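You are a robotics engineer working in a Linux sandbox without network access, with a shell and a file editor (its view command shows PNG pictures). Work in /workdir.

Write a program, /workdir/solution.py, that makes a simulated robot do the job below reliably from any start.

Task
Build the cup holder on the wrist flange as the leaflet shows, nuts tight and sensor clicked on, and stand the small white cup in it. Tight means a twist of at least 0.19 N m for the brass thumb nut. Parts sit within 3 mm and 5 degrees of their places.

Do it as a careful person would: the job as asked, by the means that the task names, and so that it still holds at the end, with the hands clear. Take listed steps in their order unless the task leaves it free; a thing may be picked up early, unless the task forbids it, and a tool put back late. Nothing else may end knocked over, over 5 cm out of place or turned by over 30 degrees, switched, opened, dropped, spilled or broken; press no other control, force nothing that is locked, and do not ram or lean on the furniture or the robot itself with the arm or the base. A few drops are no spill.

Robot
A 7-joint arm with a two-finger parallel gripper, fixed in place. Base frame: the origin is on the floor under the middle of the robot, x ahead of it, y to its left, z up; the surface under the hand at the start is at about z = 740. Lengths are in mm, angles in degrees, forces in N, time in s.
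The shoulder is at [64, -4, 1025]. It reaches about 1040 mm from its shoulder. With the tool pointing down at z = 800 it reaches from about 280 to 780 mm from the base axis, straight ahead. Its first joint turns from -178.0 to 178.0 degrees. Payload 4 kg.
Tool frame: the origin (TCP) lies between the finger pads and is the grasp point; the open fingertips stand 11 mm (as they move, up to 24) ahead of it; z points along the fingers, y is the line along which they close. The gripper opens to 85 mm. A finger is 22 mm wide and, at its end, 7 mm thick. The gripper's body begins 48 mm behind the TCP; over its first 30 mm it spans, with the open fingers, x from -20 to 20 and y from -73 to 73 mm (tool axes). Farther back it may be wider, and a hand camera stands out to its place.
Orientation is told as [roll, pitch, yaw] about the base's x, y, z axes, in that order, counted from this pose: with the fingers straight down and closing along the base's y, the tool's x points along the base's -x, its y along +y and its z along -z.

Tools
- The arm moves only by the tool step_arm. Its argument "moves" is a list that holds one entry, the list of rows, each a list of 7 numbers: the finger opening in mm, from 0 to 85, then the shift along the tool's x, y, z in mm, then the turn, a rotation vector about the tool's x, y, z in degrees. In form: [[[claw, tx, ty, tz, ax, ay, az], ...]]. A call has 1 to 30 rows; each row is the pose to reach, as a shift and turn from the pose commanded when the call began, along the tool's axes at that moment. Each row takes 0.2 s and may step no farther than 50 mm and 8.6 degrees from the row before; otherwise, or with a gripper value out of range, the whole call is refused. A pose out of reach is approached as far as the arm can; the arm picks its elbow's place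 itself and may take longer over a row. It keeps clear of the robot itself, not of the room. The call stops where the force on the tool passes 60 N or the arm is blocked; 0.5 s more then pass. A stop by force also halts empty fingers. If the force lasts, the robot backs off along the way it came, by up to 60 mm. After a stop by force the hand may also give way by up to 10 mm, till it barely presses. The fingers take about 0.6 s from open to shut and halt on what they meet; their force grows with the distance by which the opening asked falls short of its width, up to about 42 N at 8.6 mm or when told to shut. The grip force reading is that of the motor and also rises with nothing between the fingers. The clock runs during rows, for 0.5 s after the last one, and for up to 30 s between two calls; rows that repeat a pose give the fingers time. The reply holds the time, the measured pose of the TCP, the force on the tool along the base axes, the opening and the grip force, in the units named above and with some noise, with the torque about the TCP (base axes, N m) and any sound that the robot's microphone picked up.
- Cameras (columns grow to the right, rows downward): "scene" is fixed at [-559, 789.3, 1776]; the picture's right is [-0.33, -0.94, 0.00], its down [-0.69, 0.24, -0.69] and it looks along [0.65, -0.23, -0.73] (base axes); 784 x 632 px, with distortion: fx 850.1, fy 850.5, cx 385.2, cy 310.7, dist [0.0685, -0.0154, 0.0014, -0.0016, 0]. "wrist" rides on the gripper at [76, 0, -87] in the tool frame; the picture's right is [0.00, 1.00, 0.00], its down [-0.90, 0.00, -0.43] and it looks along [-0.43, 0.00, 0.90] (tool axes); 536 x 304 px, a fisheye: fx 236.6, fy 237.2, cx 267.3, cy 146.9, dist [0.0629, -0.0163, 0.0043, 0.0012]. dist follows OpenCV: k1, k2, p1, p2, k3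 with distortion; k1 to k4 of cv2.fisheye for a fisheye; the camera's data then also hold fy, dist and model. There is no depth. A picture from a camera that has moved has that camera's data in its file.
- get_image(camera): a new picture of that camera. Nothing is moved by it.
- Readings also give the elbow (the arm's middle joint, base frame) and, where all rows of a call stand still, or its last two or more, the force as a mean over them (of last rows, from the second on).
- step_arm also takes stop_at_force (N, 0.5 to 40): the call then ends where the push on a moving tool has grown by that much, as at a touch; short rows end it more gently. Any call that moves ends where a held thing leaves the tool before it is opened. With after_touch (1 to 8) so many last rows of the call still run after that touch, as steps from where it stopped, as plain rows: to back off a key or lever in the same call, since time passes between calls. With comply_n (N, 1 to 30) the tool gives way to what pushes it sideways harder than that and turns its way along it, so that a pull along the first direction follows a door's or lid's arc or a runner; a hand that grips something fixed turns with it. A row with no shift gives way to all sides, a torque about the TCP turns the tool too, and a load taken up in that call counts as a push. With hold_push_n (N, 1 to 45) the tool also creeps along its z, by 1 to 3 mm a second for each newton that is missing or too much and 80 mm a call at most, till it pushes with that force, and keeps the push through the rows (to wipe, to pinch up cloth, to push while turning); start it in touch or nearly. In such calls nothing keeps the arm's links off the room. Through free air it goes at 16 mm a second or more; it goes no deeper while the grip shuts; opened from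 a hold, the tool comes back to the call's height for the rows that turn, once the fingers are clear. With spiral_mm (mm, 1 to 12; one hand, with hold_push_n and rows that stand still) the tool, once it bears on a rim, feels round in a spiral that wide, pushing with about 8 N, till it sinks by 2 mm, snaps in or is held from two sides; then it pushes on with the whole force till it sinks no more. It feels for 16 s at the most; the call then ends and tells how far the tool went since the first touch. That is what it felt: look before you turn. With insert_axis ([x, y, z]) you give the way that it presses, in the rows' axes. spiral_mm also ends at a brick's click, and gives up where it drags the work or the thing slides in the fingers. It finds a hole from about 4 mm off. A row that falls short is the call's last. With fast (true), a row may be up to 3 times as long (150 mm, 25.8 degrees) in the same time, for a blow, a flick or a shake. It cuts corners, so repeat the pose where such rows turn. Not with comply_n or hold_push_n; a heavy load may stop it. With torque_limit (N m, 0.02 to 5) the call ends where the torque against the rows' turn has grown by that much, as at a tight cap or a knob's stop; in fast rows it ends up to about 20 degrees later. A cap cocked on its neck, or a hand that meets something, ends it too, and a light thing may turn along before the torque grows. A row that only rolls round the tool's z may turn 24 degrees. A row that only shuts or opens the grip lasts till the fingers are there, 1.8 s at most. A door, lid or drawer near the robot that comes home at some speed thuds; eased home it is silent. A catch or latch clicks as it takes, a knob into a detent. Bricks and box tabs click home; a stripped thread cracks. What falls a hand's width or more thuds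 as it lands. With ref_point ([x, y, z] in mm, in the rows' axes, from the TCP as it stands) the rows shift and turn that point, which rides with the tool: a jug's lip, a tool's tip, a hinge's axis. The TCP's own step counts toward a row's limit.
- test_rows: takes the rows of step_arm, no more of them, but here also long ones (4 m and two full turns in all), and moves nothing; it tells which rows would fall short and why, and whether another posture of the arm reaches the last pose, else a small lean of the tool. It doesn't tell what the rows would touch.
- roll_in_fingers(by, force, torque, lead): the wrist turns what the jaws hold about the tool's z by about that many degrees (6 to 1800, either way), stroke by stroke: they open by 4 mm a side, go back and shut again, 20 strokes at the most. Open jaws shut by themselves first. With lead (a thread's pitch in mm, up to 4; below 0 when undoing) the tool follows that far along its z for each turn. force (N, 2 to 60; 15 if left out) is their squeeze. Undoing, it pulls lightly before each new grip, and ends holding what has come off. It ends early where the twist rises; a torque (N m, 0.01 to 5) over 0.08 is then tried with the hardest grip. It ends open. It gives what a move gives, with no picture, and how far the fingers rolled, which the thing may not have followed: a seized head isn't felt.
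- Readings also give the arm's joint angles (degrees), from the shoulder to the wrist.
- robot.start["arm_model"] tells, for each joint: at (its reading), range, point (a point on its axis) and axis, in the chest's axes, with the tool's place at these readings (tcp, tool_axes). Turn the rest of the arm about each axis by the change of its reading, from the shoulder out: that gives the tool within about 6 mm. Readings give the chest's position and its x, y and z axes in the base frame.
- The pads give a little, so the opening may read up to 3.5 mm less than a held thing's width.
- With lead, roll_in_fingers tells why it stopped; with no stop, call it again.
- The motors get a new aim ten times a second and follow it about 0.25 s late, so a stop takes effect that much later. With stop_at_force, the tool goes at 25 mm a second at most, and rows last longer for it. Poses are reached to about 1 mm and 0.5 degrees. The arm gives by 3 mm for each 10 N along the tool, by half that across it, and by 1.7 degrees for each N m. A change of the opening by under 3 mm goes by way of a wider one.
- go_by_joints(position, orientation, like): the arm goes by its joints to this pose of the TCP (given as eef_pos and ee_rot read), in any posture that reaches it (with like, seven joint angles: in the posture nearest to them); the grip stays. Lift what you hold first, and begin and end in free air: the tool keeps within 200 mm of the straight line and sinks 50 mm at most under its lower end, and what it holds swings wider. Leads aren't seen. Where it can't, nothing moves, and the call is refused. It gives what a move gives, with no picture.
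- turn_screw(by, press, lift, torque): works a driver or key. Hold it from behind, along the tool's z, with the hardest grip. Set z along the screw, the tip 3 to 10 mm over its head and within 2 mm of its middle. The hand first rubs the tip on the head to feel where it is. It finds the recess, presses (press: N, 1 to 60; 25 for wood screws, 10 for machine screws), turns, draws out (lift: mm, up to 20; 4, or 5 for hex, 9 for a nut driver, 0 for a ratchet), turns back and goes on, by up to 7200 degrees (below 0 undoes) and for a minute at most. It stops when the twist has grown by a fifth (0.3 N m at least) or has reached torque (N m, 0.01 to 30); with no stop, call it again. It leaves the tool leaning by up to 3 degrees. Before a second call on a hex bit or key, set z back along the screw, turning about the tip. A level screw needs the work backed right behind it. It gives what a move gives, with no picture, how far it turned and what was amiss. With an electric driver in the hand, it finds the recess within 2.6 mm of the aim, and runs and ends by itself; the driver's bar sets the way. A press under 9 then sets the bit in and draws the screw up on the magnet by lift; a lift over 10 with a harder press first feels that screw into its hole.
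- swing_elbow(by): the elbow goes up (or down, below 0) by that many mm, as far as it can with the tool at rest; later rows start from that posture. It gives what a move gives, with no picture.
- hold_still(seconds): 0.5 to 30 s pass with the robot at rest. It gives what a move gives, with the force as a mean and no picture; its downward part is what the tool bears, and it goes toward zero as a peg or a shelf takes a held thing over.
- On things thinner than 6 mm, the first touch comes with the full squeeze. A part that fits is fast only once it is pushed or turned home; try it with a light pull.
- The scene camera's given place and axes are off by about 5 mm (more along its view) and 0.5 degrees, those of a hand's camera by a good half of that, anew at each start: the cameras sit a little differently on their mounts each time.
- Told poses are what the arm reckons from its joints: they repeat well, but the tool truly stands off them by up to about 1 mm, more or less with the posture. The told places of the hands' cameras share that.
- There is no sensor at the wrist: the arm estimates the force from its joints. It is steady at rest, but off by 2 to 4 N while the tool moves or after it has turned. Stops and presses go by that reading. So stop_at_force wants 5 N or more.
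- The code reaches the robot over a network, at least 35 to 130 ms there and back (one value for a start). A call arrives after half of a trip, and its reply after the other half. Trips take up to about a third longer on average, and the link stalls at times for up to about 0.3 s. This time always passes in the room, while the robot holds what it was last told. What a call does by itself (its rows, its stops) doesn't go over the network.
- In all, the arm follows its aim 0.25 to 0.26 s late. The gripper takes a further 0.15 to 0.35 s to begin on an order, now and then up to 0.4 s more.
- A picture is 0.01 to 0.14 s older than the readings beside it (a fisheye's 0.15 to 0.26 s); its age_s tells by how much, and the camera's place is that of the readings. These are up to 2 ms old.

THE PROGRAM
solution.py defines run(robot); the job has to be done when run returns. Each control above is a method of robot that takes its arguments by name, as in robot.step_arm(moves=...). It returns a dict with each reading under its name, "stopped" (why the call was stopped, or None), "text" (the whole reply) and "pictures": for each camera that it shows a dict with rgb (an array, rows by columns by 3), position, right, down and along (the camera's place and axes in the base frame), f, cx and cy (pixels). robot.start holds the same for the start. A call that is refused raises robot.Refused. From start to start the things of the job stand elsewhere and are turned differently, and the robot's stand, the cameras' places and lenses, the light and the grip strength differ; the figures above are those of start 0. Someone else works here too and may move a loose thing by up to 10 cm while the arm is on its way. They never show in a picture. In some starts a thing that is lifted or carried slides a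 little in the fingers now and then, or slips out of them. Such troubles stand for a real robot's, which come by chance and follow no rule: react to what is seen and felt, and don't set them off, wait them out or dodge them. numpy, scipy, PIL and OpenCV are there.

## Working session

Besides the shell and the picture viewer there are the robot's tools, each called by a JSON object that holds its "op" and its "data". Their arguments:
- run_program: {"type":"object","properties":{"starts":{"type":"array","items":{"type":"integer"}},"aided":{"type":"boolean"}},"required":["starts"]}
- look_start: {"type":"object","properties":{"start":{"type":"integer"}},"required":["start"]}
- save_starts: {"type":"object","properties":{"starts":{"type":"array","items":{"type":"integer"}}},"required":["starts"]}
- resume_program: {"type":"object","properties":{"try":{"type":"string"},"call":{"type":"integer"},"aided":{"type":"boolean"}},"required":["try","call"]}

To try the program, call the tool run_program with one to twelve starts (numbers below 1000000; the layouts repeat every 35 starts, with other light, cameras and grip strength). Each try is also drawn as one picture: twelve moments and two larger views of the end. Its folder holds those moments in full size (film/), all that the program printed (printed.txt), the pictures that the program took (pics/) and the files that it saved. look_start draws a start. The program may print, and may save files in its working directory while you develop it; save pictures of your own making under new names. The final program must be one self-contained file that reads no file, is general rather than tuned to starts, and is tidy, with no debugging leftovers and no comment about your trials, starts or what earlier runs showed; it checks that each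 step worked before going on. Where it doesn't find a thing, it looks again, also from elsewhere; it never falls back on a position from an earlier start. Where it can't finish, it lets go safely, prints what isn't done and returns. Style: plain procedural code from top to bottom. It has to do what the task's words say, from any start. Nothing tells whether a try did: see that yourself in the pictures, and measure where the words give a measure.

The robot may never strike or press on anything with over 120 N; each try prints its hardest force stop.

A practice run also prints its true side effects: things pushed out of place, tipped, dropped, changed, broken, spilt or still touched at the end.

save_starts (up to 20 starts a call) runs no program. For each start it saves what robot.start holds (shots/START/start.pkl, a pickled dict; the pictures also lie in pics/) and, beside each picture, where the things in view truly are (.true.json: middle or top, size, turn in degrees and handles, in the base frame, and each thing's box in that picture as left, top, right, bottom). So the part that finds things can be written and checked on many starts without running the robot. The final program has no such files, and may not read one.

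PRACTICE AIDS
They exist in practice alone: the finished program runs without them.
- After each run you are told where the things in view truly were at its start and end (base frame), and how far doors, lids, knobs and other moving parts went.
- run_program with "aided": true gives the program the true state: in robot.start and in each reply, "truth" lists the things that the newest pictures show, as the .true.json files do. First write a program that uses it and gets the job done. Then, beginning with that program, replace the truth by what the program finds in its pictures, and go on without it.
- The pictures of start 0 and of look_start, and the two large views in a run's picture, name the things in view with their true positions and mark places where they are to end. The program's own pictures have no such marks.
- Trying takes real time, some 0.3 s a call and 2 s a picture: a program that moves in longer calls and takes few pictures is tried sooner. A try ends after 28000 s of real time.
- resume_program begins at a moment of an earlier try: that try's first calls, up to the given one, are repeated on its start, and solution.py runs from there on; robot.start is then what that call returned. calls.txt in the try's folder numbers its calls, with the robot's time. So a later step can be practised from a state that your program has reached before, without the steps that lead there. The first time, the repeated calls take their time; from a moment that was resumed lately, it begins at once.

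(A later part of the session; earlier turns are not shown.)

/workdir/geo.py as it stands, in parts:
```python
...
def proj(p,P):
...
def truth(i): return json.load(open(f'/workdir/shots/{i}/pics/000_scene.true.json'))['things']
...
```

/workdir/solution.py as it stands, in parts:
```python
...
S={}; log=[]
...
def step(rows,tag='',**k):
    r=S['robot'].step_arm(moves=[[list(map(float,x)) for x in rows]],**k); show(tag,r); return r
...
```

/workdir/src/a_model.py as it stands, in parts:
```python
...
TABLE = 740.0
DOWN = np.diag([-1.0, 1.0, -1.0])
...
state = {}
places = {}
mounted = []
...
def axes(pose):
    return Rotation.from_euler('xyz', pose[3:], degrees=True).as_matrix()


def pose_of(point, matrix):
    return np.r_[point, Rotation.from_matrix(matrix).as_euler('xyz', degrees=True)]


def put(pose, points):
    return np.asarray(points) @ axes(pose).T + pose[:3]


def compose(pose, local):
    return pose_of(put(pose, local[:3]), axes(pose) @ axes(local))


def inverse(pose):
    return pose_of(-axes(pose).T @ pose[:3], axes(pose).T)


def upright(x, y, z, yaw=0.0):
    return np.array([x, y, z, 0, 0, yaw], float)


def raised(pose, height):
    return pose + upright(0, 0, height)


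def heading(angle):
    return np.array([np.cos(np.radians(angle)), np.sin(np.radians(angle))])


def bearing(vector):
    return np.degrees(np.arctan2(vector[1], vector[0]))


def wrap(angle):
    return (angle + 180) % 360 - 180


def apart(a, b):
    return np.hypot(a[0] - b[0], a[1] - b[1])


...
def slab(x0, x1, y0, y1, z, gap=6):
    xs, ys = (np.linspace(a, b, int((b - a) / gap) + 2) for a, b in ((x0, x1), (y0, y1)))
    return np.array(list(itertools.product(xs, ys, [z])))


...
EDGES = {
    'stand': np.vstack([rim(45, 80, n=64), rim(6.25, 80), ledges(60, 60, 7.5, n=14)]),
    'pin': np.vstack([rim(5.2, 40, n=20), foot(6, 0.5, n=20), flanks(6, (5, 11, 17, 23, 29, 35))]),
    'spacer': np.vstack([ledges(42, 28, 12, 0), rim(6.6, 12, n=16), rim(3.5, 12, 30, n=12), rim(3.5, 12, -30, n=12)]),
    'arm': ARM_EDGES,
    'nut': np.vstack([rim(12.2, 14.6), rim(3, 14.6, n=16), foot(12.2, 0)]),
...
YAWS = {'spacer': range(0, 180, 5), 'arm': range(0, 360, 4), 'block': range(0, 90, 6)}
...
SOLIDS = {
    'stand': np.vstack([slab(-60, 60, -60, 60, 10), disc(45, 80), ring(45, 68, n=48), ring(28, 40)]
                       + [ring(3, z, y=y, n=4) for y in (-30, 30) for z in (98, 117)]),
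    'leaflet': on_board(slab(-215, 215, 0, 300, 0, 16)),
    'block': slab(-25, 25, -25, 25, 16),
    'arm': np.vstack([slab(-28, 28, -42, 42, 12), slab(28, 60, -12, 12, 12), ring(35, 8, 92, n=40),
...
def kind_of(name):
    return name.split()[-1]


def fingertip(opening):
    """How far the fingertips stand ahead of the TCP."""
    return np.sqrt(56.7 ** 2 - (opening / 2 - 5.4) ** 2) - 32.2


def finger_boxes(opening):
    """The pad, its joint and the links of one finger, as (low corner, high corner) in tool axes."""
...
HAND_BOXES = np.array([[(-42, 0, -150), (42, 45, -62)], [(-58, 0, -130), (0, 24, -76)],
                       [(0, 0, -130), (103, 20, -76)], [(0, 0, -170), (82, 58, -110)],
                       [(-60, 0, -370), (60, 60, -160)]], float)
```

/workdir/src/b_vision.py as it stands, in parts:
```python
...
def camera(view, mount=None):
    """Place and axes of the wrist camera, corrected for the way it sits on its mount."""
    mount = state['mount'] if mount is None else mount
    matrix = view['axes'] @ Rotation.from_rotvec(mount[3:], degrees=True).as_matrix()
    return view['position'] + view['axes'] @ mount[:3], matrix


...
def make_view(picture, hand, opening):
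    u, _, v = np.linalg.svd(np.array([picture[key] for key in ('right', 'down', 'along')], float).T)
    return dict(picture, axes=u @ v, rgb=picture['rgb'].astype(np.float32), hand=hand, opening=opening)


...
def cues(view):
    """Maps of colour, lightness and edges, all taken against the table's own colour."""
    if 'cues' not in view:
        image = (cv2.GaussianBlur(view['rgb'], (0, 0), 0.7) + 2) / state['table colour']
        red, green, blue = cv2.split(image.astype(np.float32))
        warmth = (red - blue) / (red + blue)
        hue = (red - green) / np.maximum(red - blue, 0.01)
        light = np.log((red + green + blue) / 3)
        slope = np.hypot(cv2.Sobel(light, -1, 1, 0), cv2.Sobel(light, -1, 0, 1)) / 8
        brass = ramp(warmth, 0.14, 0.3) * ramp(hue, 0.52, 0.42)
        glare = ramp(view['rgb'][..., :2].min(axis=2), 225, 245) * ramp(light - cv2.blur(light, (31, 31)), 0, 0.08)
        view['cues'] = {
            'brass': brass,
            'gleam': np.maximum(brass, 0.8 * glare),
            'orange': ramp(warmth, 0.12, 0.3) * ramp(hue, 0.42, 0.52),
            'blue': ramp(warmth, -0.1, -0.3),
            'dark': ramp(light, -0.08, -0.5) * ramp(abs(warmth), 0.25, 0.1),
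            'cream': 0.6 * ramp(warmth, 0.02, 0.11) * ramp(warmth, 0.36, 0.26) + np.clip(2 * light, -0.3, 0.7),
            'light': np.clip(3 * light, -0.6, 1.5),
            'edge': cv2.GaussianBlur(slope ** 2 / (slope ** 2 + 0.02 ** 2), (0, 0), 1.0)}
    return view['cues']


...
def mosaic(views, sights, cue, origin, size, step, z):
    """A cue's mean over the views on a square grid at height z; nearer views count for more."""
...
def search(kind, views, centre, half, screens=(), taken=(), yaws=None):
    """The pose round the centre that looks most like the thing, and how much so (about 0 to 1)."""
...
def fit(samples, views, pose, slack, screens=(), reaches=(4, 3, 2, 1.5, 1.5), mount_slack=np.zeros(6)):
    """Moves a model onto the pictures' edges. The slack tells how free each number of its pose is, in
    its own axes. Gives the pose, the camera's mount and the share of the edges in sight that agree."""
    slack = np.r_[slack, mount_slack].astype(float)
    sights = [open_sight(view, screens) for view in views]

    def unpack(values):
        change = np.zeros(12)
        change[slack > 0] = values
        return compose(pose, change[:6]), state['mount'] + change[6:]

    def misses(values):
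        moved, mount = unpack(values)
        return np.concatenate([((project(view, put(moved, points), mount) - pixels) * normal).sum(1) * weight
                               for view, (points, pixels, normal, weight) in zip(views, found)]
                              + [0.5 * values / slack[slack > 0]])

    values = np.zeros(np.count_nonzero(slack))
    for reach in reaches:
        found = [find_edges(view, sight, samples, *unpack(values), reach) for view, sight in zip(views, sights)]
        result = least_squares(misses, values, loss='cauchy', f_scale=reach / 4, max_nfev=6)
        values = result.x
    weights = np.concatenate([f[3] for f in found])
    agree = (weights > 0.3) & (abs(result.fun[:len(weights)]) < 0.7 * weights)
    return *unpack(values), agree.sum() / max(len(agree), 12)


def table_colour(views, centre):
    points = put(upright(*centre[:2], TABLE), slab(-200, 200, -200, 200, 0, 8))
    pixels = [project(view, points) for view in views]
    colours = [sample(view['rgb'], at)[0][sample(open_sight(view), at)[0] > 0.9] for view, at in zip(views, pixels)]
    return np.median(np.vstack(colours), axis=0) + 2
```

View /workdir/v/liner.png

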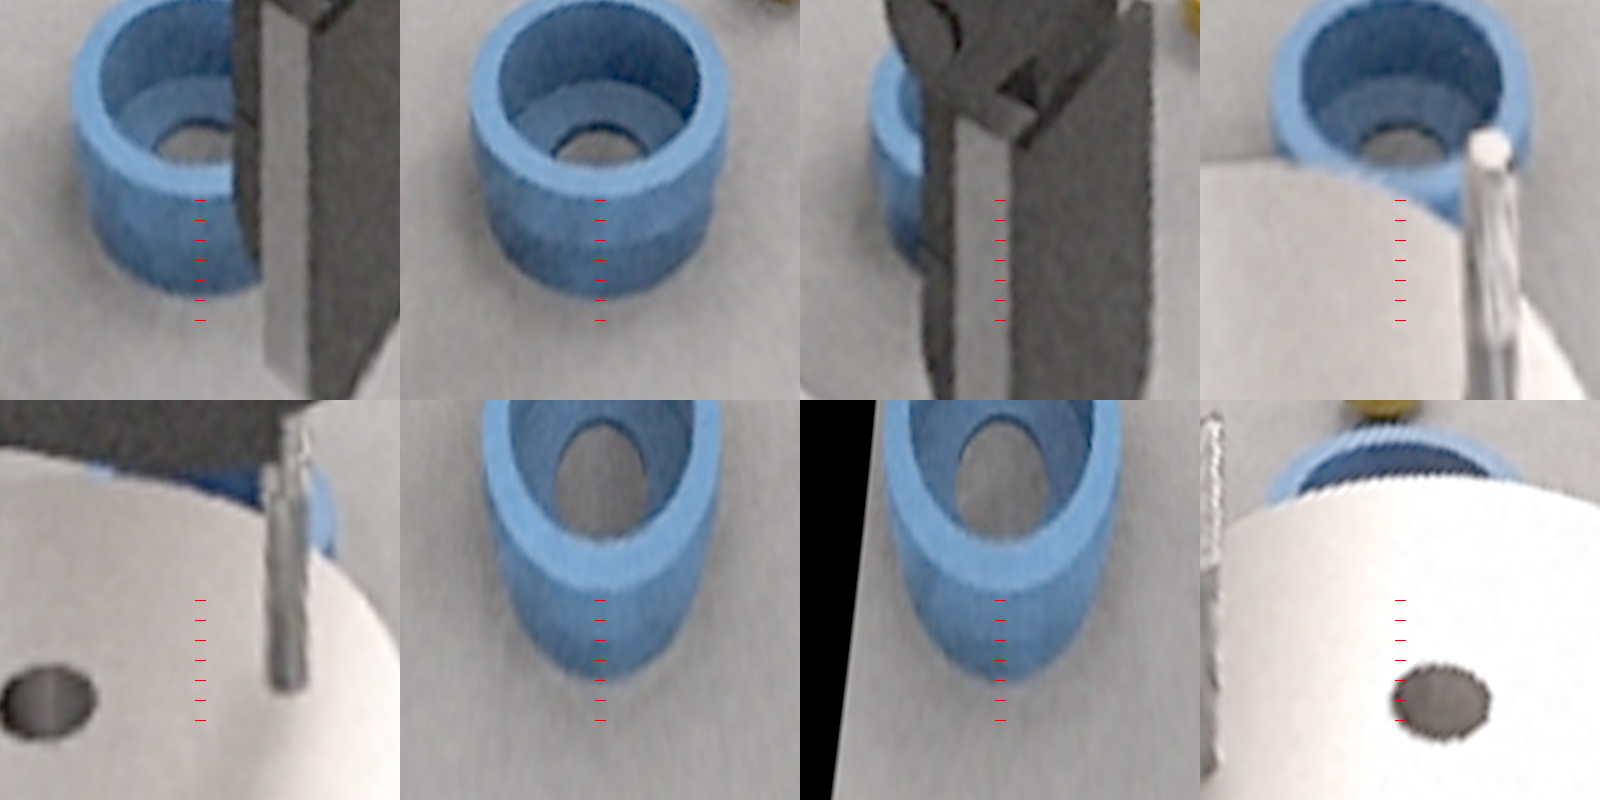

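```bash
cd /workdir/src; cat > c_motion.py <<'E'
# ---------------------------------------------------------------- motion

class Trouble(Exception):
    """A step did not work as it should."""


def hand():
    return np.r_[state['reading']['eef_pos'], state['reading']['ee_rot']]


def note(reply, aim=None):
    """Keeps the reply, and follows the pose that the arm was last told, which rows count from."""
    state['reading'] = reply
    if aim is None or np.linalg.norm(aim[:3] - hand()[:3]) > 2:
        state['aim'], state['free moves'] = hand(), 0
    else:
        state['free moves'] += 1
        state['aim'] = compose(aim, compose(inverse(aim), hand()) * max(1 / state['free moves'], 0.15))
    dev_reply(reply)  #DEV
    return reply


def rows_for(poses):
    steps = [compose(inverse(state['aim']), pose) for pose in poses]
    return [[[float(state['opening']), *(DOWN @ step[:3]).tolist(),
              *(DOWN @ Rotation.from_matrix(axes(step)).as_rotvec(degrees=True)).tolist()] for step in steps]]


def follow(poses, **options):
    """Runs through the poses. Gives True where a touch ended the move early."""
    for first in range(0, len(poses), 20):
        chunk = poses[first:first + 20]
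        reply = state['robot'].step_arm(moves=rows_for(chunk), **options)
        note(reply, None if reply['stopped'] else chunk[-1])
        check_hold()
        if reply['stopped'] and options:
            return True
        if reply['stopped'] or np.linalg.norm(hand()[:3] - chunk[-1][:3]) > 6:
            raise Trouble('the arm did not get through (%s)' % reply['stopped'])
    return False


def between(start, end, pace):
    turn = Rotation.from_matrix(axes(start).T @ axes(end)).as_rotvec()
    count = int(max(np.linalg.norm(end[:3] - start[:3]) / pace, np.degrees(np.linalg.norm(turn)) / 8)) + 1
    return [pose_of(start[:3] + share * (end - start)[:3], axes(start) @ Rotation.from_rotvec(share * turn).as_matrix())
            for share in np.arange(1, count + 1) / count]


def move(*poses, pace=30):
    starts = (state['aim'],) + poses
    follow([row for start, end in zip(starts, poses) for row in between(start, end, pace)])


def feel(pose, pace=2.5, force=6):
    """Goes slowly to the pose. Gives True where the hand touched something first."""
    return follow(between(state['aim'], pose, pace), stop_at_force=force)


def press(force, **options):
    """Bears straight down with that force. Gives the reply's text."""
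    reply = note(state['robot'].step_arm(moves=rows_for([state['aim']] * 8), hold_push_n=force, **options))
    check_hold()
    return reply['text']


def grip(opening):
    """Sets the fingers and gives the width that they come to."""
    state['opening'] = opening
    return note(state['robot'].step_arm(moves=rows_for([state['aim']] * 2)), state['aim'])['width']


def check_hold():
    if state['held'] and (state['reading']['width'] < state['held']['width'] - 2.5
                          or 'left' in str(state['reading']['stopped'])):
        name, state['held'] = state['held']['name'], None
        places[name] = upright(*hand()[:2], TABLE)
        raise Trouble('the %s slipped out of the fingers' % name)


def look():
    note(state['robot'].hold_still(seconds=0.5), state['aim'])
    reply = state['robot'].get_image(camera='wrist')
    dev_picture(reply)  #DEV
    return make_view(reply['pictures']['wrist'], hand(), state['reading']['width'])


def backed(pose, distance):
    """The hand's pose, drawn back along its fingers."""
    return compose(pose, upright(0, 0, distance))


def safe_height():
    """The TCP's height at which the fingers and what they hold pass over everything."""
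    top = TABLE + (195 if 'cup' in mounted else 150)
    held = state['held']
    return top + max(27, -put(held['pose'], [0, 0, 0])[2] + 5 if held else 0)


def over(pose):
    return backed(pose, max(safe_height() - pose[2], 0) / axes(pose)[2, 2])


def from_shoulder(pose):
    offset = pose[:2] - state['shoulder'][:2]
    return np.hypot(*offset), bearing(offset)


def stretch(pose):
    """The distance from the shoulder to the wrist."""
    return np.linalg.norm(backed(pose, 309.5)[:3] - state['shoulder'])


def route(target):
    """Poses that swing the hand round the shoulder to the target, near enough to pass the leaflet,
    and turn it the way that the last joint has room for."""
    start = state['aim']
    (radius, azimuth), (end_radius, end_azimuth) = from_shoulder(start), from_shoulder(target)
    swing, joint = wrap(end_azimuth - azimuth), state['reading']['joint angles'][6]
    turn = wrap(joint + target[5] - start[5] - swing) - joint + swing
    first = np.r_[radius, azimuth, start[2:]]
    last = np.r_[end_radius, azimuth + swing, target[2:5], start[5] + turn]
    stops = [first, last]
    if abs(swing) > 8 or abs(turn) > 60 and max(abs(start[4]), abs(target[4])) > 5:
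        stops[1:1] = [np.r_[min(stop[0], 620), stop[1:3], 0, 0, stop[5]] for stop in stops]
    poses = []
    for a, b in zip(stops, stops[1:]):
        change = abs(b - a)
        length = np.linalg.norm([change[0], np.radians(change[1]) * max(a[0], b[0]), change[2]])
        for stop in np.linspace(a, b, int(max(length / 40, np.linalg.norm(change[3:]) / 8) + 0.99) + 1)[1:]:
            poses.append(np.r_[state['shoulder'][:2] + stop[0] * heading(stop[1]), stop[2:]])
    return poses + [target]


def in_reach(poses):
    few = poses[:-1][::max(3, len(poses) // 25 + 1)] + poses[-1:]
    reply = state['robot'].test_rows(moves=rows_for(few))
    dev_log('test', reply['text'][:200]) if 'fall short' in reply['text'] else None  #DEV
    return 'fall short' not in reply['text']


def go_elbow_up(target):
    azimuth = from_shoulder(target)[1]
    posture = [azimuth, 30, 0, 70, 0, 80, wrap(180 + target[5] - azimuth)]
    try:
        reply = state['robot'].go_by_joints(position=target[:3].tolist(), orientation=wrap(target[3:]).tolist(),
                                            like=[float(angle) for angle in posture])
    except state['robot'].Refused as refusal:
        raise Trouble('the arm finds no way (%s)' % refusal)
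    state['free moves'] = 9
    if note(reply, target)['stopped']:
        raise Trouble('the arm did not get through (%s)' % reply['stopped'])
    check_hold()


def rise():
    if state['aim'][2] < safe_height() - 3:
        move(over(state['aim']))


def travel(target):
    rise()
    if not in_reach(route(target)):
        high = [upright(*(state['shoulder'][:2] + np.clip(radius, 330, 560) * heading(azimuth)), TABLE + 260, pose[5])
                for pose in (state['aim'], target) for radius, azimuth in [from_shoulder(pose)]]
        if in_reach(route(high[0])):
            follow(route(high[0]))
        go_elbow_up(high[1])
        if not in_reach(route(target)):
            go_elbow_up(target)
    follow(route(target))


E
cat > d_work.py <<'E'
# ---------------------------------------------------------------- finding the things

LOOSE = ['arm', 'spacer', 'liner', 'cup', 'block', 'first nut', 'second nut', 'sensor', 'pin']
SURE = {'arm': 0.75, 'spacer': 0.68, 'liner': 0.5, 'cup': 0.8, 'block': 0.5, 'nut': 0.55, 'sensor': 0.45, 'pin': 0.45}
ON_TABLE = (5, 5, 0, 0, 0, 5)


def screens():
    return ['stand', 'leaflet'] + mounted


def sweep():
    """Pictures of the whole work area from above."""
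    views = []
    for offset in (-5, 10, 25, 40, -20, -35, -50):
        azimuth = bearing(state['centre']) + offset
        pose = np.r_[540 * heading(azimuth), TABLE + 320, 0, 12, azimuth - 90]
        try:
            travel(pose) if views or 'stand' in places else go_elbow_up(pose)
            views.append(look())
        except Trouble as trouble:
            print('Left out a view:', trouble)
    return views


def views_round(point, height, turns):
    views = []
    for turn in turns:
        travel(upright(point[0], point[1], height, from_shoulder(point)[1] + turn))
        views.append(look())
    return views


def survey():
    """Finds the stand, measures it and the camera's mount from all sides, and finds all the rest."""
    far = sweep()
    state['table colour'] = table_colour(far, state['centre'])
    facing = bearing(state['centre']) - 90 + np.arange(-72, 73, 4)
    stand, score = search('stand', far, state['centre'], 320, yaws=facing)
    dev_log('stand', stand, score)  #DEV
    if score < 0.55:
        raise Trouble('the tool stand is not in sight')
    places['stand'] = stand
    places['leaflet'], _ = search('leaflet', far, put(stand, [0, 180, 0]), 200, yaws=stand[5] + np.arange(-40, 41, 2))
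    mount_slack = (3, 3, 3, 0.4, 0.4, 0.4)
    stand, mount, _ = fit(EDGES['stand'], far, stand, ON_TABLE, reaches=(5, 4, 3, 2), mount_slack=mount_slack)
    dev_log('far fit', stand, mount)  #DEV
    state['mount'] = mount
    near = views_round(stand, TABLE + 200, (-60, -140, -220, -300))
    for view in near[1::-1] + near[2:]:
        view['hand'] = view['hand'].copy()
    stand, mount, share = fit(EDGES['stand'], far + near, stand, ON_TABLE, reaches=(6, 5, 4, 3, 2, 1.5, 1.5),
                              mount_slack=mount_slack)
    dev_log('near fit', stand, mount, share)  #DEV
    state['mount'], places['stand'] = mount, stand
    if share < 0.4:
        raise Trouble('the tool stand could not be measured')
    for name in LOOSE:
        places[name], score = search(kind_of(name), far + near, stand, 520, screens(), list(places))
        dev_log('found', name, places[name], score)  #DEV
    corners = [put(places[name], SOLIDS[kind_of(name)])[:, :2] for name in places]
    state['table'] = Delaunay(cv2.convexHull(np.vstack(corners).astype(np.float32))[:, 0])


def spot(name, views, half):
    """Looks for a loose thing round its last known place, and notes where it is."""
    kind = kind_of(name)
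    pose, score = search(kind, views, places[name], half, screens(), [other for other in places if other != name])
    share = 1
    if score > SURE[kind] and kind in EDGES:
        pose, _, share = fit(EDGES[kind], views, pose, ON_TABLE[:5] + (5 * (kind in YAWS),), screens())
    dev_log('spot', name, pose, round(score, 2), round(share, 2), 'moved %.1f' % apart(pose, places[name]))  #DEV
    if score > SURE[kind] and share > 0.3:
        places[name] = pose
        return True
    return False


def seek(name):
    """Looks for a thing that is not where it was, from round about and then over the whole table."""
    radius, azimuth = from_shoulder(places[name])
    point = state['shoulder'][:2] + np.clip(radius, 330, 600) * heading(min(azimuth, 92))
    views = views_round(point, TABLE + 270, (-90, -180, -270))
    if any(spot(name, some, 180) for some in [views] + [[view] for view in views]):
        return
    views += sweep() + views_round(places['stand'], TABLE + 250, (-90, -180, -270))
    places[name] = places['stand'].copy()
    if not any(spot(name, some, 520) for some in [views] + [[view] for view in views]):
        raise Trouble('the %s is not in sight' % name)


# ---------------------------------------------------------------- handling the parts

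# width between the pads, opening to go down with, opening that holds, fingertips' height, part's height
GRIPS = {'pin': (12, 30, 0, 24, 40), 'spacer': (56, 72, 0, 3, 12), 'arm': (24, 42, 0, 3, 20),
         'nut': (24, 40, 0, 5, 15), 'sensor': (16, 32, 0, 8.5, 23), 'liner': (60, 74, 54, 15, 24),
         'cup': (57, 74, 52, 39, 82)}

# Each part's seat in the stand's axes (x towards the ring, y along the studs), and the height at which
# its underside meets the first hole, stud or peg on the way there.
SEATS = {'pin': (upright(0, 0, 68, -90), 80), 'spacer': (upright(0, 0, 80, -90), 116.5),
         'arm': (upright(0, 0, 92), 116.5), 'first nut': (upright(0, 30, 104, -90), 116.5),
         'second nut': (upright(0, -30, 104, -90), 116.5), 'sensor': (upright(44.5, 0, 104), 112),
         'liner': (upright(92, 0, 88), 100), 'cup': (upright(92, 0, 92), 112)}


def seat_of(name):
    return compose(places['stand'], SEATS[name][0])


def obstacles(but, things=None):
    things = places if things is None else things
    return np.vstack([put(pose, SOLIDS[kind_of(name)]) for name, pose in things.items() if name != but])


def clearance(pose, opening, points):
    """The least distance from the points to the hand on its way in along its fingers."""
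    local = (points - pose[:3]) @ axes(pose) @ DOWN
    local[:, 1] = abs(local[:, 1])
    local = local[(np.hypot(local[:, 0], local[:, 1]) < 130) & (local[:, 2] < 50)][:, None]
    boxes = np.vstack([finger_boxes(opening), HAND_BOXES])
    gaps = np.maximum(np.maximum(boxes[:, 0] - [0, 0, 150] - local, local - boxes[:, 1]), 0)
    return np.linalg.norm(gaps, axis=2).min(initial=99)


def grasps(name):
    """All ways to take the part: the hand's pose, the width, the opening, and whether the part can
    be mounted from that grasp."""
    kind, pose = kind_of(name), places[name]
    width, opening, _, height, _ = GRIPS[kind]
    if kind == 'arm':
        holds = [(44, 0, yaw, width, opening, True) for yaw in (0, 180)]
        holds += [(0, y, yaw, 56, 72, False) for y in (-28, 28) for yaw in (90, 270)]
    elif kind == 'spacer':
        holds = [(x, 0, yaw, width, opening, x == 0) for x in (0, -20, 20) for yaw in (0, 180)]
        holds += [(0, 0, yaw + skew, width, 85, False) for skew in (-22, 22) for yaw in (0, 180)]
    else:
        holds = [(0, 0, yaw - pose[5], width, opening - less, True) for yaw in range(0, 360, 15) for less in (0, 7)]
    for (x, y, yaw, width, gap, proper), tilt in itertools.product(holds, (0, 10, 20, 30, 40, 50, -10, -20, -30)):
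        lean = np.sin(np.radians(tilt))
        tips = compose(pose, upright(x, y, max(height, 3 + 11 * abs(lean)), yaw))
        tips = compose(tips, np.array([-4 * lean, 0, 0, 0, tilt, 0]))
        yield dict(pose=backed(tips, fingertip(width)), width=width, opening=gap, proper=proper and not tilt,
                   cost=abs(tilt) + 3 * (gap < opening) + abs(x if kind == 'spacer' else 0) / 5 + 20 * (gap == 85)
                   + 10 * (kind == 'arm' and yaw == 180))


def plan_grasp(name, things=None, barred=()):
    """The handiest grasp that is in reach and keeps the hand clear of everything else, or None."""
    others, own = obstacles(name, things), put(places[name], SOLIDS[kind_of(name)])
    options = []
    for grasp in grasps(name):
        pose = grasp['pose']
        wrist = from_shoulder(backed(pose, 309.5))
        roll = abs(wrap(180 + pose[5] - wrist[1]))
        reach = max(stretch(pose), stretch(over(pose)))
        if reach < 726 and wrist[0] > 230 and roll < 150 - abs(pose[4]) and not any(
                apart(pose, bad) < 15 and abs(wrap(pose[3:] - bad[3:])).max() < 8 for bad in barred):
            grasp['cost'] += 60 * (not grasp['proper']) + roll / 10 + max(reach - 700, 0)
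            grasp['cost'] += abs(wrap(pose[5] - state['aim'][5])) / 25
            options.append(grasp)
    best = None
    for grasp in sorted(options, key=lambda option: option['cost']):
        if best and grasp['cost'] >= best['cost']:
            break
        grasp['room'] = min(clearance(grasp['pose'], gap, others) for gap in (grasp['opening'], grasp['width']))
        grasp['cost'] += 1.5 * max(10 - grasp['room'], 0) ** 2
        if grasp['room'] > 1.5 and (not best or grasp['cost'] < best['cost']) and (
                grasp['opening'] == 85 or clearance(grasp['pose'], grasp['opening'], own) > 1.5):
            best = grasp
    return best


def pick_up(name):
    """Takes the part from the table. Gives True where it can be mounted from this grasp."""
    kind, barred = kind_of(name), []
    for _ in range(8):
        grasp = plan_grasp(name, barred=barred)
        if not grasp:
            raise Trouble('the hand cannot get at the %s' % name)
        dev_log('grasp', name, grasp)  #DEV
        rise()
        state['opening'] = grasp['opening']
        try:
            travel(over(grasp['pose']))
        except Trouble:
            barred.append(grasp['pose'])
            continue
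        high = look()
        for other in LOOSE:
            if other != name and other not in mounted and apart(places[other], places[name]) < 220:
                spot(other, [high], 110)
        if not spot(name, [high], 120):
            seek(name)
            continue
        grasp = plan_grasp(name, barred=barred)
        if not grasp or apart(over(grasp['pose']), hand()) > 20 or abs(wrap(grasp['pose'] - hand())[3:]).max() > 20:
            continue
        if not in_reach([over(grasp['pose']), grasp['pose']]):
            barred.append(grasp['pose'])
            continue
        state['opening'] = grasp['opening']
        move(over(grasp['pose']), backed(grasp['pose'], GRIPS[kind][4] - GRIPS[kind][3] + 16))
        low, slack = look(), ON_TABLE[:5] + (5 * (kind in YAWS),)
        alone, _, share = fit(EDGES[kind], [low], places[name], slack, screens())
        dev_log('low', alone, share)  #DEV
        if share < 0.3 or apart(alone, places[name]) > 3:
            continue
        seen = fit(EDGES[kind], [high, low], places[name], (5, 5, 0.5) + slack[3:], screens(), (2, 1.5, 1.5))[0]
        dev_log('both', seen)  #DEV
        seen[2] = TABLE
        pose = compose(seen, compose(inverse(places[name]), grasp['pose']))
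        places[name] = seen
        feel(pose, pace=4)
        if np.linalg.norm(hand()[:3] - pose[:3]) > 2.5:
            continue
        if abs(grip(GRIPS[kind][2]) - grasp['width'] + 1) > 3.5:
            grip(grasp['opening'])
            continue
        if kind not in YAWS:
            seen[5] = hand()[5]
        inside = compose(inverse(hand()), seen)
        if grasp['proper']:
            inside[[1, 5]] = 0, 180 * round(inside[5] / 180)
        state['held'] = dict(name=name, pose=inside, width=state['reading']['width'], opening=grasp['opening'])
        del places[name]
        dev_log('held', state['held'])  #DEV
        dev_look()  #DEV
        move(raised(state['aim'], 6), over(raised(state['aim'], 6)), pace=20)
        return grasp['proper']
    raise Trouble('the %s could not be taken' % name)


def let_go():
    """Opens the fingers and draws them off the part."""
    held, state['held'] = state['held'], None
    places[held['name']] = compose(hand(), held['pose'])
    grip(held['opening'])
    rise()


def free_spots(name):
    """Poses on the table, near ones first, where the part has room all round, now and later."""
    points = np.vstack([obstacles(name), put(seat_of('arm'), SOLIDS['arm'])])[::3, :2]
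    own = SOLIDS[kind_of(name)][::5]
    stand = places['stand']
    spots = [upright(x, y, TABLE) for x, y, _ in put(stand, slab(-400, 400, -400, 200, 0, 20))]
    spots = [pose for pose in spots if 340 < from_shoulder(pose)[0] < 620 and from_shoulder(pose)[1] < 92
             and state['table'].find_simplex(pose[:2]) >= 0 and apart(pose, stand) > 130]
    rated = []
    for pose, turn in itertools.product(spots, (0, 45, -45) if name in YAWS else (0,)):
        pose = upright(*pose[:3], from_shoulder(pose)[1] + 180 + turn + state['held']['pose'][5])
        if (state['table'].find_simplex(put(pose, own)[:, :2]) >= 0).mean() > 0.6:
            near = points[np.hypot(*(points - pose[:2]).T) < 220]
            room = np.linalg.norm(put(pose, own)[:, None, :2] - near, axis=2).min(initial=99)
            if room > 15:
                rated.append((apart(pose, hand()) - 12 * min(room, 60), pose))
    return [pose for _, pose in sorted(rated, key=lambda entry: entry[0])]


def put_down():
    """Sets the held part down on a free patch of the table, in easy reach."""
    held = state['held']
    for part in free_spots(held['name']):
        pose = compose(part, inverse(held['pose']))
        wrist = from_shoulder(backed(pose, 309.5))[0]
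        if 260 < wrist < 660 and clearance(pose, held['opening'], obstacles(None)) > 10:
            break
    else:
        raise Trouble('there is no free patch for the %s' % held['name'])
    dev_log('put down', part)  #DEV
    travel(over(raised(pose, 20)))
    move(raised(pose, 20))
    feel(raised(pose, -4), pace=2)
    move(raised(state['aim'], 0.7))
    let_go()
    places[held['name']] = upright(*places[held['name']][:2], TABLE, places[held['name']][5])


def clear_ring_side():
    """Moves parts away that the mounted ring arm would cover."""
    later = dict(places, **{name: seat_of(name) for name in ('arm', 'first nut', 'second nut')})
    for name in ('first nut', 'second nut', 'sensor', 'liner', 'cup'):
        if apart(places[name], seat_of('cup')) < 170:
            grasp = plan_grasp(name, later)
            if not grasp or grasp['room'] < 6 or abs(grasp['pose'][4]) > 25:
                pick_up(name)
                put_down()
                later[name] = places[name]


# ---------------------------------------------------------------- assembling

def insert(name):
    """Lowers the held part onto its seat. Gives True where it got there."""
    kind, held = kind_of(name), state['held']
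    seat, entry = seat_of(name), TABLE + SEATS[name][1]
    if kind == 'spacer':
        held['pose'][5] = 0
    if kind == 'nut':
        seat[2] += 6
    hover = compose(raised(seat, entry - seat[2] + 9), inverse(held['pose']))
    travel(over(hover))
    move(hover)
    view = look()
    part, _, share = fit(EDGES[kind], [view], compose(hand(), held['pose']), (2, 0.3, 0.3, 0, 0, 0))
    dev_log('in hand', compose(inverse(hand()), part) - held['pose'], share)  #DEV
    target = compose(seat, inverse(held['pose']))
    feel(raised(target, -2))
    short = hand()[2] - target[2]
    dev_log('short', short, hand() - target)  #DEV
    text = state['reading']['text']
    if short > 1.5 or kind == 'sensor' and 'snap' not in text:
        text += press(25 if kind == 'sensor' else 12, spiral_mm=3)
        short = hand()[2] - target[2]
        dev_log('short after spiral', short, hand() - target)  #DEV
    return short < 1.5 and (kind != 'sensor' or 'snap' in text)


def tighten(name):
    """Runs the nut down its stud and proves the twist that it holds."""
    state['held'] = None
    places[name] = seat_of(name)
    for _ in range(6):
        reply = note(state['robot'].roll_in_fingers(by=1800, lead=1, torque=0.3))
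        if 'twist' in str(reply['stopped']) + reply['text']:
            break
    else:
        raise Trouble('the %s does not come tight' % name)
    state['opening'] = 40
    rise()
    pose = backed(raised(seat_of(name), 5), fingertip(24))
    travel(over(pose))
    move(raised(pose, 16))
    feel(pose)
    grip(0)
    rest = note(state['robot'].hold_still(seconds=0.5), state['aim'])['wrist_torque'][2]
    for _ in range(3):
        follow(between(state['aim'], state['aim'] + upright(0, 0, 0, -12), 9))
        twist = note(state['robot'].hold_still(seconds=0.5), state['aim'])['wrist_torque'][2]
        dev_log('twist', twist, rest)  #DEV
    grip(34)
    dev_log('free', note(state['robot'].hold_still(seconds=0.5), state['aim'])['wrist_torque'][2])  #DEV
    rise()


def install(name):
    for _ in range(4):
        try:
            if not pick_up(name):
                put_down()
            elif insert(name):
                tighten(name) if kind_of(name) == 'nut' else let_go()
                places[name] = seat_of(name)
                mounted.append(name)
                view = look()
                part, _, share = fit(EDGES[kind_of(name)], [view], places[name], (0.5, 0.5, 5, 0, 0, 0))
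                dev_log('MOUNTED', name, part - places[name], share,  #DEV
                        search(kind_of(name), [view], places[name], 6, yaws=[places[name][5]])[1])  #DEV
                return
            else:
                raise Trouble('the %s does not go onto its seat' % name)
        except Trouble as trouble:
            print('Trying again:', trouble)
            dev_log('TROUBLE', trouble)  #DEV
            if state['held']:
                put_down()
    raise Trouble('the %s could not be mounted' % name)


def run(robot):
    places.clear()
    mounted.clear()
    scene, model = robot.start['pictures']['scene'], robot.start['arm_model']
    state.update(robot=robot, opening=85, held=None, mount=np.zeros(6),
                 shoulder=np.add(robot.start['chest position'], model['point'][1]),
                 centre=scene['position'] + scene['along'] * (TABLE - scene['position'][2]) / scene['along'][2])
    note(robot.start)
    try:
        survey()
        for name in SEATS:
            if name == 'arm':
                clear_ring_side()
            install(name)
        move(raised(state['aim'], 40))
        print('The cup holder is built and the cup stands in it.')
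    except Trouble as trouble:
        print('Stopped:', trouble)
        print('Not done:', ', '.join(name for name in SEATS if name not in mounted))
E
cat > z_dev.py <<'E'


import pickle, time, sys, traceback
np.set_printoptions(precision=2, suppress=True, linewidth=250)
DEV = dict(f=None, n=0, t0=time.time())
SKIP = ('time_s', 'eef_pos', 'ee_rot', 'wrist_force', 'wrist_torque', 'width', 'gripper_force', 'joint angles', 'elbow', 'chest position', 'chest axes', "joints allow a turn about the tool's z of", 'mean force')


def dev_log(*a):
    if DEV['f'] is None:
        DEV['f'] = open('out.txt', 'w')
    print('#', *a, file=DEV['f'], flush=True)


def dev_reply(r):
    who = [f.name for f in traceback.extract_stack()[:-2] if f.filename == traceback.extract_stack()[-1].filename][-3:]
    extra = [l for l in r['text'].split('\n') if l.split(':')[0] not in SKIP]
    dev_log('   ', '>'.join(who), r['time_s'], r['eef_pos'], r['ee_rot'], 'F', r['wrist_force'], 'Tz', r['wrist_torque'][2], 'w', r['width'], r['gripper_force'], 'j', [round(r['joint angles'][i]) for i in (2, 6)], extra or '', r.get('stopped') or '')


def dev_picture(r):
    DEV['n'] += 1
    with open('views.pkl', 'ab') as f:
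        pickle.dump(dict(n=DEV['n'], picture=r['pictures']['wrist'], hand=hand(), width=state['reading']['width'], truth=r.get('truth'), mount=state['mount'], held=state['held'], places=dict(places), mounted=list(mounted), colour=state.get('table colour')), f)
    dev_log('picture', DEV['n'], 'wall %d' % (time.time() - DEV['t0']))
    if r.get('truth'):
        dev_log('      truth', ' '.join('%s%s/%d/%d' % (t['name'].split()[-1], [round(c) for c in t['centre']], t['yaw'], t['tilt']) for t in r['truth'] if apart(t['centre'], hand()) < 130))


def dev_look():
    state['held']['ref'] = None
    look()
E
cat > ../build.sh <<'E'
#!/bin/bash
cd /workdir/src
if [ "$1" = final ]; then cat a_model.py b_vision.py c_motion.py d_work.py | grep -v '#DEV$' > ../solution.py; else cat a_model.py b_vision.py c_motion.py d_work.py z_dev.py > ../solution.py; fi
cd ..; python -m py_compile solution.py; wc -l solution.py
E
chmod +x ../build.sh; ../build.sh
cd ..; cat > t11.py <<'E'
# offline: stand + leaflet poses of all layouts from the scene picture (camera corrected by the true boxes), then the planner
import sys,time,pickle,os
from solution import *
import solution as S, geo
S.dev_log=lambda *a:None
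def sproj(view,points,mount=None): return geo.proj(view,points)
if not os.path.exists('layouts.pkl'):
    S.project=sproj; S.open_sight=lambda v,s=(): np.ones(v['rgb'].shape[:2],np.float32)
    out={}
    for i in range(35):
        p=geo.start(i)['pictures']['scene']; T=geo.truth(i); c=p['position']+p['along']*(740-p['position'][2])/p['along'][2]
        off=np.median([np.array(t['centre'])-geo.onz(p,[(t['box'][0]+t['box'][2])/2,(t['box'][1]+t['box'][3])/2],t['centre'][2])[0] for t in T if 'box' in t and 'leaf' not in t['name']],0)
        v=make_view(p,None,0); v['position']=v['position']+off; state['table colour']=S.table_colour([v],c); v['position0']=v['position']
        S.mosaic.__globals__['project']=lambda view,points,mount=None: geo.proj(dict(view,position=view['position0']),points)
        v['position']=c+[0,0,350.]
        st,q=search('stand',[v],c,300,yaws=[-90] if i==8 else [-45])
        lf,q2=search('leaflet',[v],put(st,[0,180,0]),200,yaws=st[5]+np.arange(-20,21,2))
        S.project=sproj
        out[i]=(st,lf); print(i,st,round(q,2),compose(inverse(st),lf),round(q2,2))
    pickle.dump(out,open('layouts.pkl','wb'))
E
python t11.py
```

```text
979 solution.py
0 [415.82 502.04 740.     0.     0.   -45.  ] 1.06 [-102.53  141.11    0.      0.      0.    -16.  ] 2.12
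1 [313.02 467.79 740.     0.     0.   -45.  ] 0.89 [141.42 165.86   0.     0.     0.     2.  ] 1.99
2 [380.15 463.72 740.     0.     0.   -45.  ] 0.96 [ -3.54 183.54   0.     0.     0.    -6.  ] 2.51
3 [238.02 539.48 740.     0.     0.   -45.  ] 0.84 [116.67 211.82   0.     0.     0.     0.  ] 1.76
4 [380.65 537.28 740.     0.     0.   -45.  ] 1.13 [106.07 180.     0.     0.     0.    10.  ] 2.16
5 [383.01 467.84 740.     0.     0.   -45.  ] 0.91 [  3.54 190.61   0.     0.     0.    -8.  ] 2.38
6 [316.18 708.99 740.     0.     0.   -45.  ] 0.84 [261.63 144.64   0.     0.     0.     6.  ] 1.42
7 [416.97 429.25 740.     0.     0.   -45.  ] 1.0 [-10.61 190.61   0.     0.     0.     2.  ] 2.32
8 [499.16 159.19 740.     0.     0.   -90.  ] 1.2 [120. 205.   0.   0.   0.  -6.] 2.63
9 [345.39 430.1  740.     0.     0.   -45.  ] 1.04 [-42.43 165.86   0.     0.     0.    -2.  ] 2.0
10 [100.01 811.75 740.     0.     0.   -45.  ] 0.77 [247.49 172.93   0.     0.     0.     0.  ] 0.91
11 [273.41 501.34 740.     0.     0.   -45.  ] 1.09 [ 38.89 169.39   0.     0.     0.     2.  ] 2.24
12 [420.32 427.26 740.     0.     0.   -45.  ] 0.98 [-53.03 190.61   0.     0.     0.     6.  ] 1.8
13 [345.38 499.61 740.     0.     0.   -45.  ] 1.0 [137.89 190.61   0.     0.     0.    -6.  ] 2.44
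14 [343.1  502.28 740.     0.     0.   -45.  ] 0.96 [ 35.36 180.     0.     0.     0.     8.  ] 2.22
15 [381.82 539.04 740.     0.     0.   -45.  ] 0.84 [ 38.89 190.61   0.     0.     0.     4.  ] 2.02
16 [347.15 429.99 740.     0.     0.   -45.  ] 0.99 [-56.57 201.21   0.     0.     0.    -2.  ] 2.49
17 [346.12 433.02 740.     0.     0.   -45.  ] 0.97 [183.85 144.64   0.     0.     0.     2.  ] 2.28
18 [378.72 467.61 740.     0.     0.   -45.  ] 1.04 [-21.21 158.79   0.     0.     0.     2.  ] 2.15
19 [418.37 433.2  740.     0.     0.   -45.  ] 0.74 [120.21 194.14   0.     0.     0.     6.  ] 2.31
20 [345.9  504.57 740.     0.     0.   -45.  ] 0.83 [166.17 169.39   0.     0.     0.     0.  ] 2.0
21 [308.22 609.76 740.     0.     0.   -45.  ] 0.75 [116.67 119.9    0.     0.     0.     2.  ] 2.2
22 [241.45 536.79 740.     0.     0.   -45.  ] 1.02 [ -3.54 190.61   0.     0.     0.    -8.  ] 2.43
23 [383.63 466.31 740.     0.     0.   -45.  ] 0.89 [148.49 102.22   0.     0.     0.     0.  ] 2.22
24 [274.04 503.22 740.     0.     0.   -45.  ] 0.82 [ 91.92 194.14   0.     0.     0.    -2.  ] 2.41
25 [345.79 431.34 740.     0.     0.   -45.  ] 1.1 [ 49.5  215.36   0.     0.     0.    -2.  ] 2.5
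26 [383.51 393.72 740.     0.     0.   -45.  ] 0.81 [ 28.28 144.64   0.     0.     0.     0.  ] 2.3
27 [311.24 536.49 740.     0.     0.   -45.  ] 0.94 [106.07 180.     0.     0.     0.     4.  ] 2.13
28 [211.74 765.13 740.     0.     0.   -45.  ] 0.73 [279.31 162.32   0.     0.     0.     2.  ] 2.21
29 [312.1 467.8 740.    0.    0.  -45. ] 0.87 [ 60.1  204.75   0.     0.     0.     0.  ] 2.18
30 [417.98 430.88 740.     0.     0.   -45.  ] 1.24 [ 17.68 204.75   0.     0.     0.     2.  ] 1.87
31 [663.96 182.07 740.     0.     0.   -45.  ] 0.96 [106.07 201.21   0.     0.     0.     0.  ] 2.62
32 [380.69 534.59 740.     0.     0.   -45.  ] 0.86 [-17.68 134.04   0.     0.     0.     8.  ] 2.53
33 [342.87 503.59 740.     0.     0.   -45.  ] 1.04 [ 10.61 204.75   0.     0.     0.    -6.  ] 2.2
34 [453.   538.83 740.     0.     0.   -45.  ] 0.76 [49.5  66.86  0.    0.    0.    2.  ] 1.89
```

```bash
cd /workdir; cat > t12.py <<'E'
import sys,time,pickle,os
from solution import *
import solution as S, geo
S.dev_log=lambda *a:None
LY=pickle.load(open('layouts.pkl','rb'))
for i in range(35):
    if i in (6,10,34): continue
    st,lf=LY[i]
    if i==28: st=upright(380,534,740,-45)
    places.clear(); mounted.clear(); places['stand']=st; places['leaflet']=lf
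    for t in geo.truth(i):
        k=t['name'].split()[-1]; p=upright(*t['centre'][:2],740,t['yaw'])
        if k=='leaflet': continue
        if k=='plate': k='spacer'; p[5]+=90
        if k=='arm': p=compose(p,upright(-49.5,0,0))
        if k=='nut': k='second nut' if 'first nut' in places else 'first nut'
        places[k]=p
    state.update(shoulder=np.array([64,-4,1025.]),held=None,aim=upright(*st[:2],940,-130))
    corners = [put(places[name], SOLIDS[kind_of(name)])[:, :2] for name in places]
    state['table'] = Delaunay(cv2.convexHull(np.vstack(corners).astype(np.float32))[:, 0])
    out=[]; t0=time.time()
    def pick(name):
        g=plan_grasp(name)
        if not g: out.append('**%s NONE d%d**'%(name,from_shoulder(places[name])[0])); return None
        state['held']=dict(name=name,pose=compose(inverse(g['pose']),places[name]),opening=g['opening'])
        if kind_of(name) not in YAWS: state['held']['pose']=compose(inverse(g['pose']),upright(*places[name][:3],g['pose'][5]))
        state['reading']=dict(eef_pos=g['pose'][:3],ee_rot=g['pose'][3:]); state['aim']=g['pose']
        if not g['proper'] or g['room']<7: out.append('%s t%d r%.0f o%d s%d'%(name.split()[-1][:3],g['pose'][4],g['room'],g['opening'],stretch(g['pose'])))
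        del places[name]
        return g['proper']
    def down():
        held=state['held']
        if not held: return
        for part in free_spots(held['name']):
            pose = compose(part, inverse(held['pose']))
            wrist = from_shoulder(backed(pose, 309.5))[0]
            if 260 < wrist < 660 and clearance(pose, held['opening'], obstacles(None)) > 10: break
        else: out.append('**NOSPOT**'); part=upright(300,200,740)
        room=np.linalg.norm(put(part,SOLIDS[kind_of(held['name'])])[::3,None,:2]-obstacles(None)[::2,:2],axis=2).min()
        out.append('>%d'%room); places[held['name']]=part; state['held']=None
    S.pick_up=pick; S.put_down=down
    for name in SEATS:
        if name=='arm': out.append('['); clear_ring_side(); out.append(']')
        for _ in range(3):
            r=pick(name)
            if r or r is None: break
            down()
        state['held']=None; places[name]=seat_of(name); mounted.append(name)
    print(i,' '.join(out).replace('[ ]',''),'%.0fs'%(time.time()-t0),flush=True)
E
python t12.py
```

```text
0 pin t29 r78 o30 s695 >62 [ >58 ] 3s
1 [ nut t0 r2 o40 s562 >73 ] arm t10 r99 o72 s687 >86 3s
2 [ >62 ] 3s
3 spa t20 r99 o85 s687 >63 [ >132 ] arm t10 r99 o42 s688 >46 sen t0 r5 o32 s537 3s
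4 [ >73 >62 ] arm t20 r40 o72 s689 >25 3s
5 [ >89 >68 ] arm t30 r99 o42 s669 >79 3s
7 [ >58 ] arm t10 r99 o72 s683 >91 nut t0 r5 o40 s602 sen t20 r11 o32 s449 >60 3s
8  arm t10 r99 o72 s676 >67 2s
9 [ >60 ] 2s
11 [ >76 >75 ] arm t29 r99 o42 s672 >62 3s
12 [ **sensor NONE d587** ] **sensor NONE d587** 3s
13 pin t9 r51 o30 s658 >55 [ >71 ] 2s
14  arm t0 r18 o72 s661 >59 nut t40 r7 o40 s569 >73 sen t10 r9 o32 s440 >61 3s
15 spa t30 r62 o85 s701 >62 [ **first nut NONE d716** ] arm t10 r99 o72 s698 >51 **first nut NONE d716** 3s
16 pin t20 r43 o30 s658 >64  nut t20 r14 o40 s331 >76 3s
17 [ >58 ] 3s
18 [ >64 ] 2s
19 [ >60 ] arm t0 r99 o72 s659 >124 3s
20 pin t10 r28 o30 s672 >63 [ >111 ] arm t29 r99 o72 s702 >62 3s
21 spa t10 r50 o85 s674 >69 [ nut t30 r7 o40 s462 >75 ] arm t30 r99 o72 s690 >39 3s
22 [ >57 ] arm t30 r99 o42 s703 >78 sen t10 r11 o32 s651 >59 3s
23 [ >80 ] arm t20 r63 o42 s675 >61 3s
24 pin t20 r72 o30 s692 >77 spa t19 r99 o85 s704 >44  arm t0 r9 o72 s661 >25 3s
25 spa t10 r99 o72 s690 >80  cup t9 r10 o74 s450 >61 3s
26 [ >76 >63 ] arm t10 r99 o42 s708 >64 3s
27 [ sen t0 r5 o32 s515 >70 ] arm t40 r99 o42 s676 >73 nut t10 r11 o40 s663 >54 3s
28 [ nut t49 r7 o40 s317 >65 **sensor NONE d700** >37 ] arm t20 r62 o72 s683 **NOSPOT** >214 **sensor NONE d700** 5s
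29  arm t0 r6 o42 s576 lin t-9 r14 o74 s570 >65 2s
30 pin t20 r99 o30 s708 >67 [ >106 ] cup t9 r99 o74 s672 >186 3s
31 spa t10 r16 o72 s681 >59 [ >56 lin t20 r36 o74 s656 >59 ] nut t0 r6 o40 s533 cup t20 r99 o74 s665 >60 3s
32 spa t0 r7 o72 s651 [ sen t0 r5 o32 s559 >70 ] arm t10 r94 o72 s672 >24 cup t10 r63 o74 s653 >89 3s
33  arm t10 r99 o42 s680 >72 nut t-20 r18 o40 s640 >58 3s
```

```bash
cd /workdir; cat > t13.py <<'E'
import sys,time,pickle,os
from solution import *
import solution as S, geo
LY=pickle.load(open('layouts.pkl','rb'))
for i,name in ((12,'sensor'),(15,'first nut'),(28,'sensor'),(1,'second nut'),(28,'first nut')):
    st,lf=LY[i]
    if i==28: st=upright(380,534,740,-45)
    places.clear(); mounted.clear(); places['stand']=st; places['leaflet']=lf
    for t in geo.truth(i):
        k=t['name'].split()[-1]; p=upright(*t['centre'][:2],740,t['yaw'])
        if k in('leaflet','plate','pin'): continue
        if k=='arm': p=compose(p,upright(-49.5,0,0))
        if k=='nut': k='second nut' if 'first nut' in places else 'first nut'
        places[k]=p
    state.update(shoulder=np.array([64,-4,1025.]),held=None,aim=upright(*st[:2],940,-130))
    print(i,name,{k:put(inverse(st),v[:3])[:2].round() for k,v in places.items() if apart(v,st)<220},'d',from_shoulder(places[name]))
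    for sp in (0,1):
        if sp: places['spacer']=seat_of('spacer'); places['pin']=seat_of('pin')
        o=obstacles(name); R=[]
        for g in grasps(name):
            p=g['pose']; wr=from_shoulder(backed(p,309.5))
            R.append((round(min(clearance(p,x,o) for x in (g['opening'],g['width'])),1),round(p[4]),round(wrap(p[5]-st[5])),round(stretch(p)),round(stretch(over(p))),round(wrap(180+p[5]-wr[1]))))
        print('   ',[r for r in sorted(R,reverse=True) if r[3]<730][:6])
E
python t13.py | sed 's/np.float64//g; s/array//g'
```

```text
12 sensor {'stand': ([-0.,  0.]), 'leaflet': ([-53., 191.]), 'arm': ([-203.,   19.]), 'liner': ([107.,  96.]), 'cup': ([193.,   7.]), 'sensor': ([66., 31.])} d ((587.7593044776067), (43.69021639786965))
    [((0.9), 30, 0, 614, 664, 107), ((0.9), 30, 0, 614, 664, 107), ((0.3), 40, 15, 679, 766, 124), ((0.3), 20, 0, 602, 641, 102), ((0.3), 20, 0, 602, 641, 102), ((0.0), 50, 165, 695, 812, -124)]
    [((0.9), 30, 0, 614, 664, 107), ((0.9), 30, 0, 614, 664, 107), ((0.3), 40, 15, 679, 766, 124), ((0.3), 20, 0, 602, 641, 102), ((0.3), 20, 0, 602, 641, 102), ((0.0), 50, 165, 695, 812, -124)]
15 first nut {'stand': ([-0.,  0.]), 'leaflet': ([ 39., 191.]), 'first nut': ([-12.,  87.]), 'second nut': ([-104.,  -68.])} d ((716.5263428513986), (58.81682556684034))
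    [((3.3), 0, 75, 719, 744, 151), ((3.3), 0, 75, 719, 744, 151), ((2.4), 0, 135, 719, 744, -149), ((2.4), 0, -45, 719, 744, 31), ((0.9), 0, 135, 719, 744, -149), ((0.9), 0, -45, 719, 744, 31)]
    [((0.0), 50, 0, 703, 748, 97), ((0.0), 50, 0, 703, 748, 97), ((0.0), 50, -15, 637, 640, 82), ((0.0), 50, -15, 637, 640, 82), ((0.0), 50, -30, 575, 529, 65), ((0.0), 50, -30, 575, 529, 65)]
28 sensor {'stand': ([0., 0.]), 'leaflet': ([ -3., 207.]), 'liner': ([ -80., -141.]), 'cup': ([ 91., -31.]), 'first nut': ([ 20., -71.]), 'second nut': ([200.,  37.]), 'sensor': ([-11.,  76.])} d ((700.7453175013017), (58.896019128427895))
    [((0.0), 50, 0, 688, 735, 97), ((0.0), 50, 0, 688, 735, 97), ((0.0), 50, -15, 622, 627, 82), ((0.0), 50, -15, 622, 627, 82), ((0.0), 50, -30, 559, 516, 65), ((0.0), 50, -30, 559, 516, 65)]
    [((0.0), 50, 0, 688, 735, 97), ((0.0), 50, 0, 688, 735, 97), ((0.0), 50, -15, 622, 627, 82), ((0.0), 50, -15, 622, 627, 82), ((0.0), 50, -30, 559, 516, 65), ((0.0), 50, -30, 559, 516, 65)]
1 second nut {'stand': ([0., 0.]), 'leaflet': ([141., 166.]), 'cup': ([43., 89.]), 'second nut': ([-73.,   1.]), 'sensor': ([ -51., -155.])} d ((560.1606912306504), (69.30029662885457))
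    [((8.5), 50, -180, 705, 841, -133), ((8.5), 50, -180, 705, 841, -133), ((6.8), 40, -180, 676, 774, -131), ((6.8), 40, -180, 676, 774, -131), ((4.8), 50, -165, 653, 766, -122), ((4.6), 50, -165, 653, 766, -122)]
    [((8.5), 50, -180, 705, 841, -133), ((8.5), 50, -180, 705, 841, -133), ((6.8), 40, -180, 676, 774, -131), ((6.8), 40, -180, 676, 774, -131), ((4.8), 50, -165, 653, 766, -122), ((4.6), 50, -165, 653, 766, -122)]
28 first nut {'stand': ([0., 0.]), 'leaflet': ([ -3., 207.]), 'liner': ([ -80., -141.]), 'cup': ([ 91., -31.]), 'first nut': ([ 20., -71.]), 'second nut': ([200.,  37.]), 'sensor': ([-11.,  76.])} d ((550.5233873324547), (59.428918674728365))
    [((6.8), 50, -90, 318, 194, -26), ((6.8), 50, -90, 318, 194, -26), ((5.3), 40, -90, 350, 272, -23), ((5.3), 40, -90, 350, 272, -23), ((3.1), 50, -75, 304, 150, 1), ((3.1), 50, -105, 358, 289, -50)]
    [((6.8), 50, -90, 318, 194, -26), ((6.8), 50, -90, 318, 194, -26), ((5.3), 40, -90, 350, 272, -23), ((5.3), 40, -90, 350, 272, -23), ((3.1), 50, -75, 304, 150, 1), ((3.1), 50, -105, 358, 289, -50)]
```

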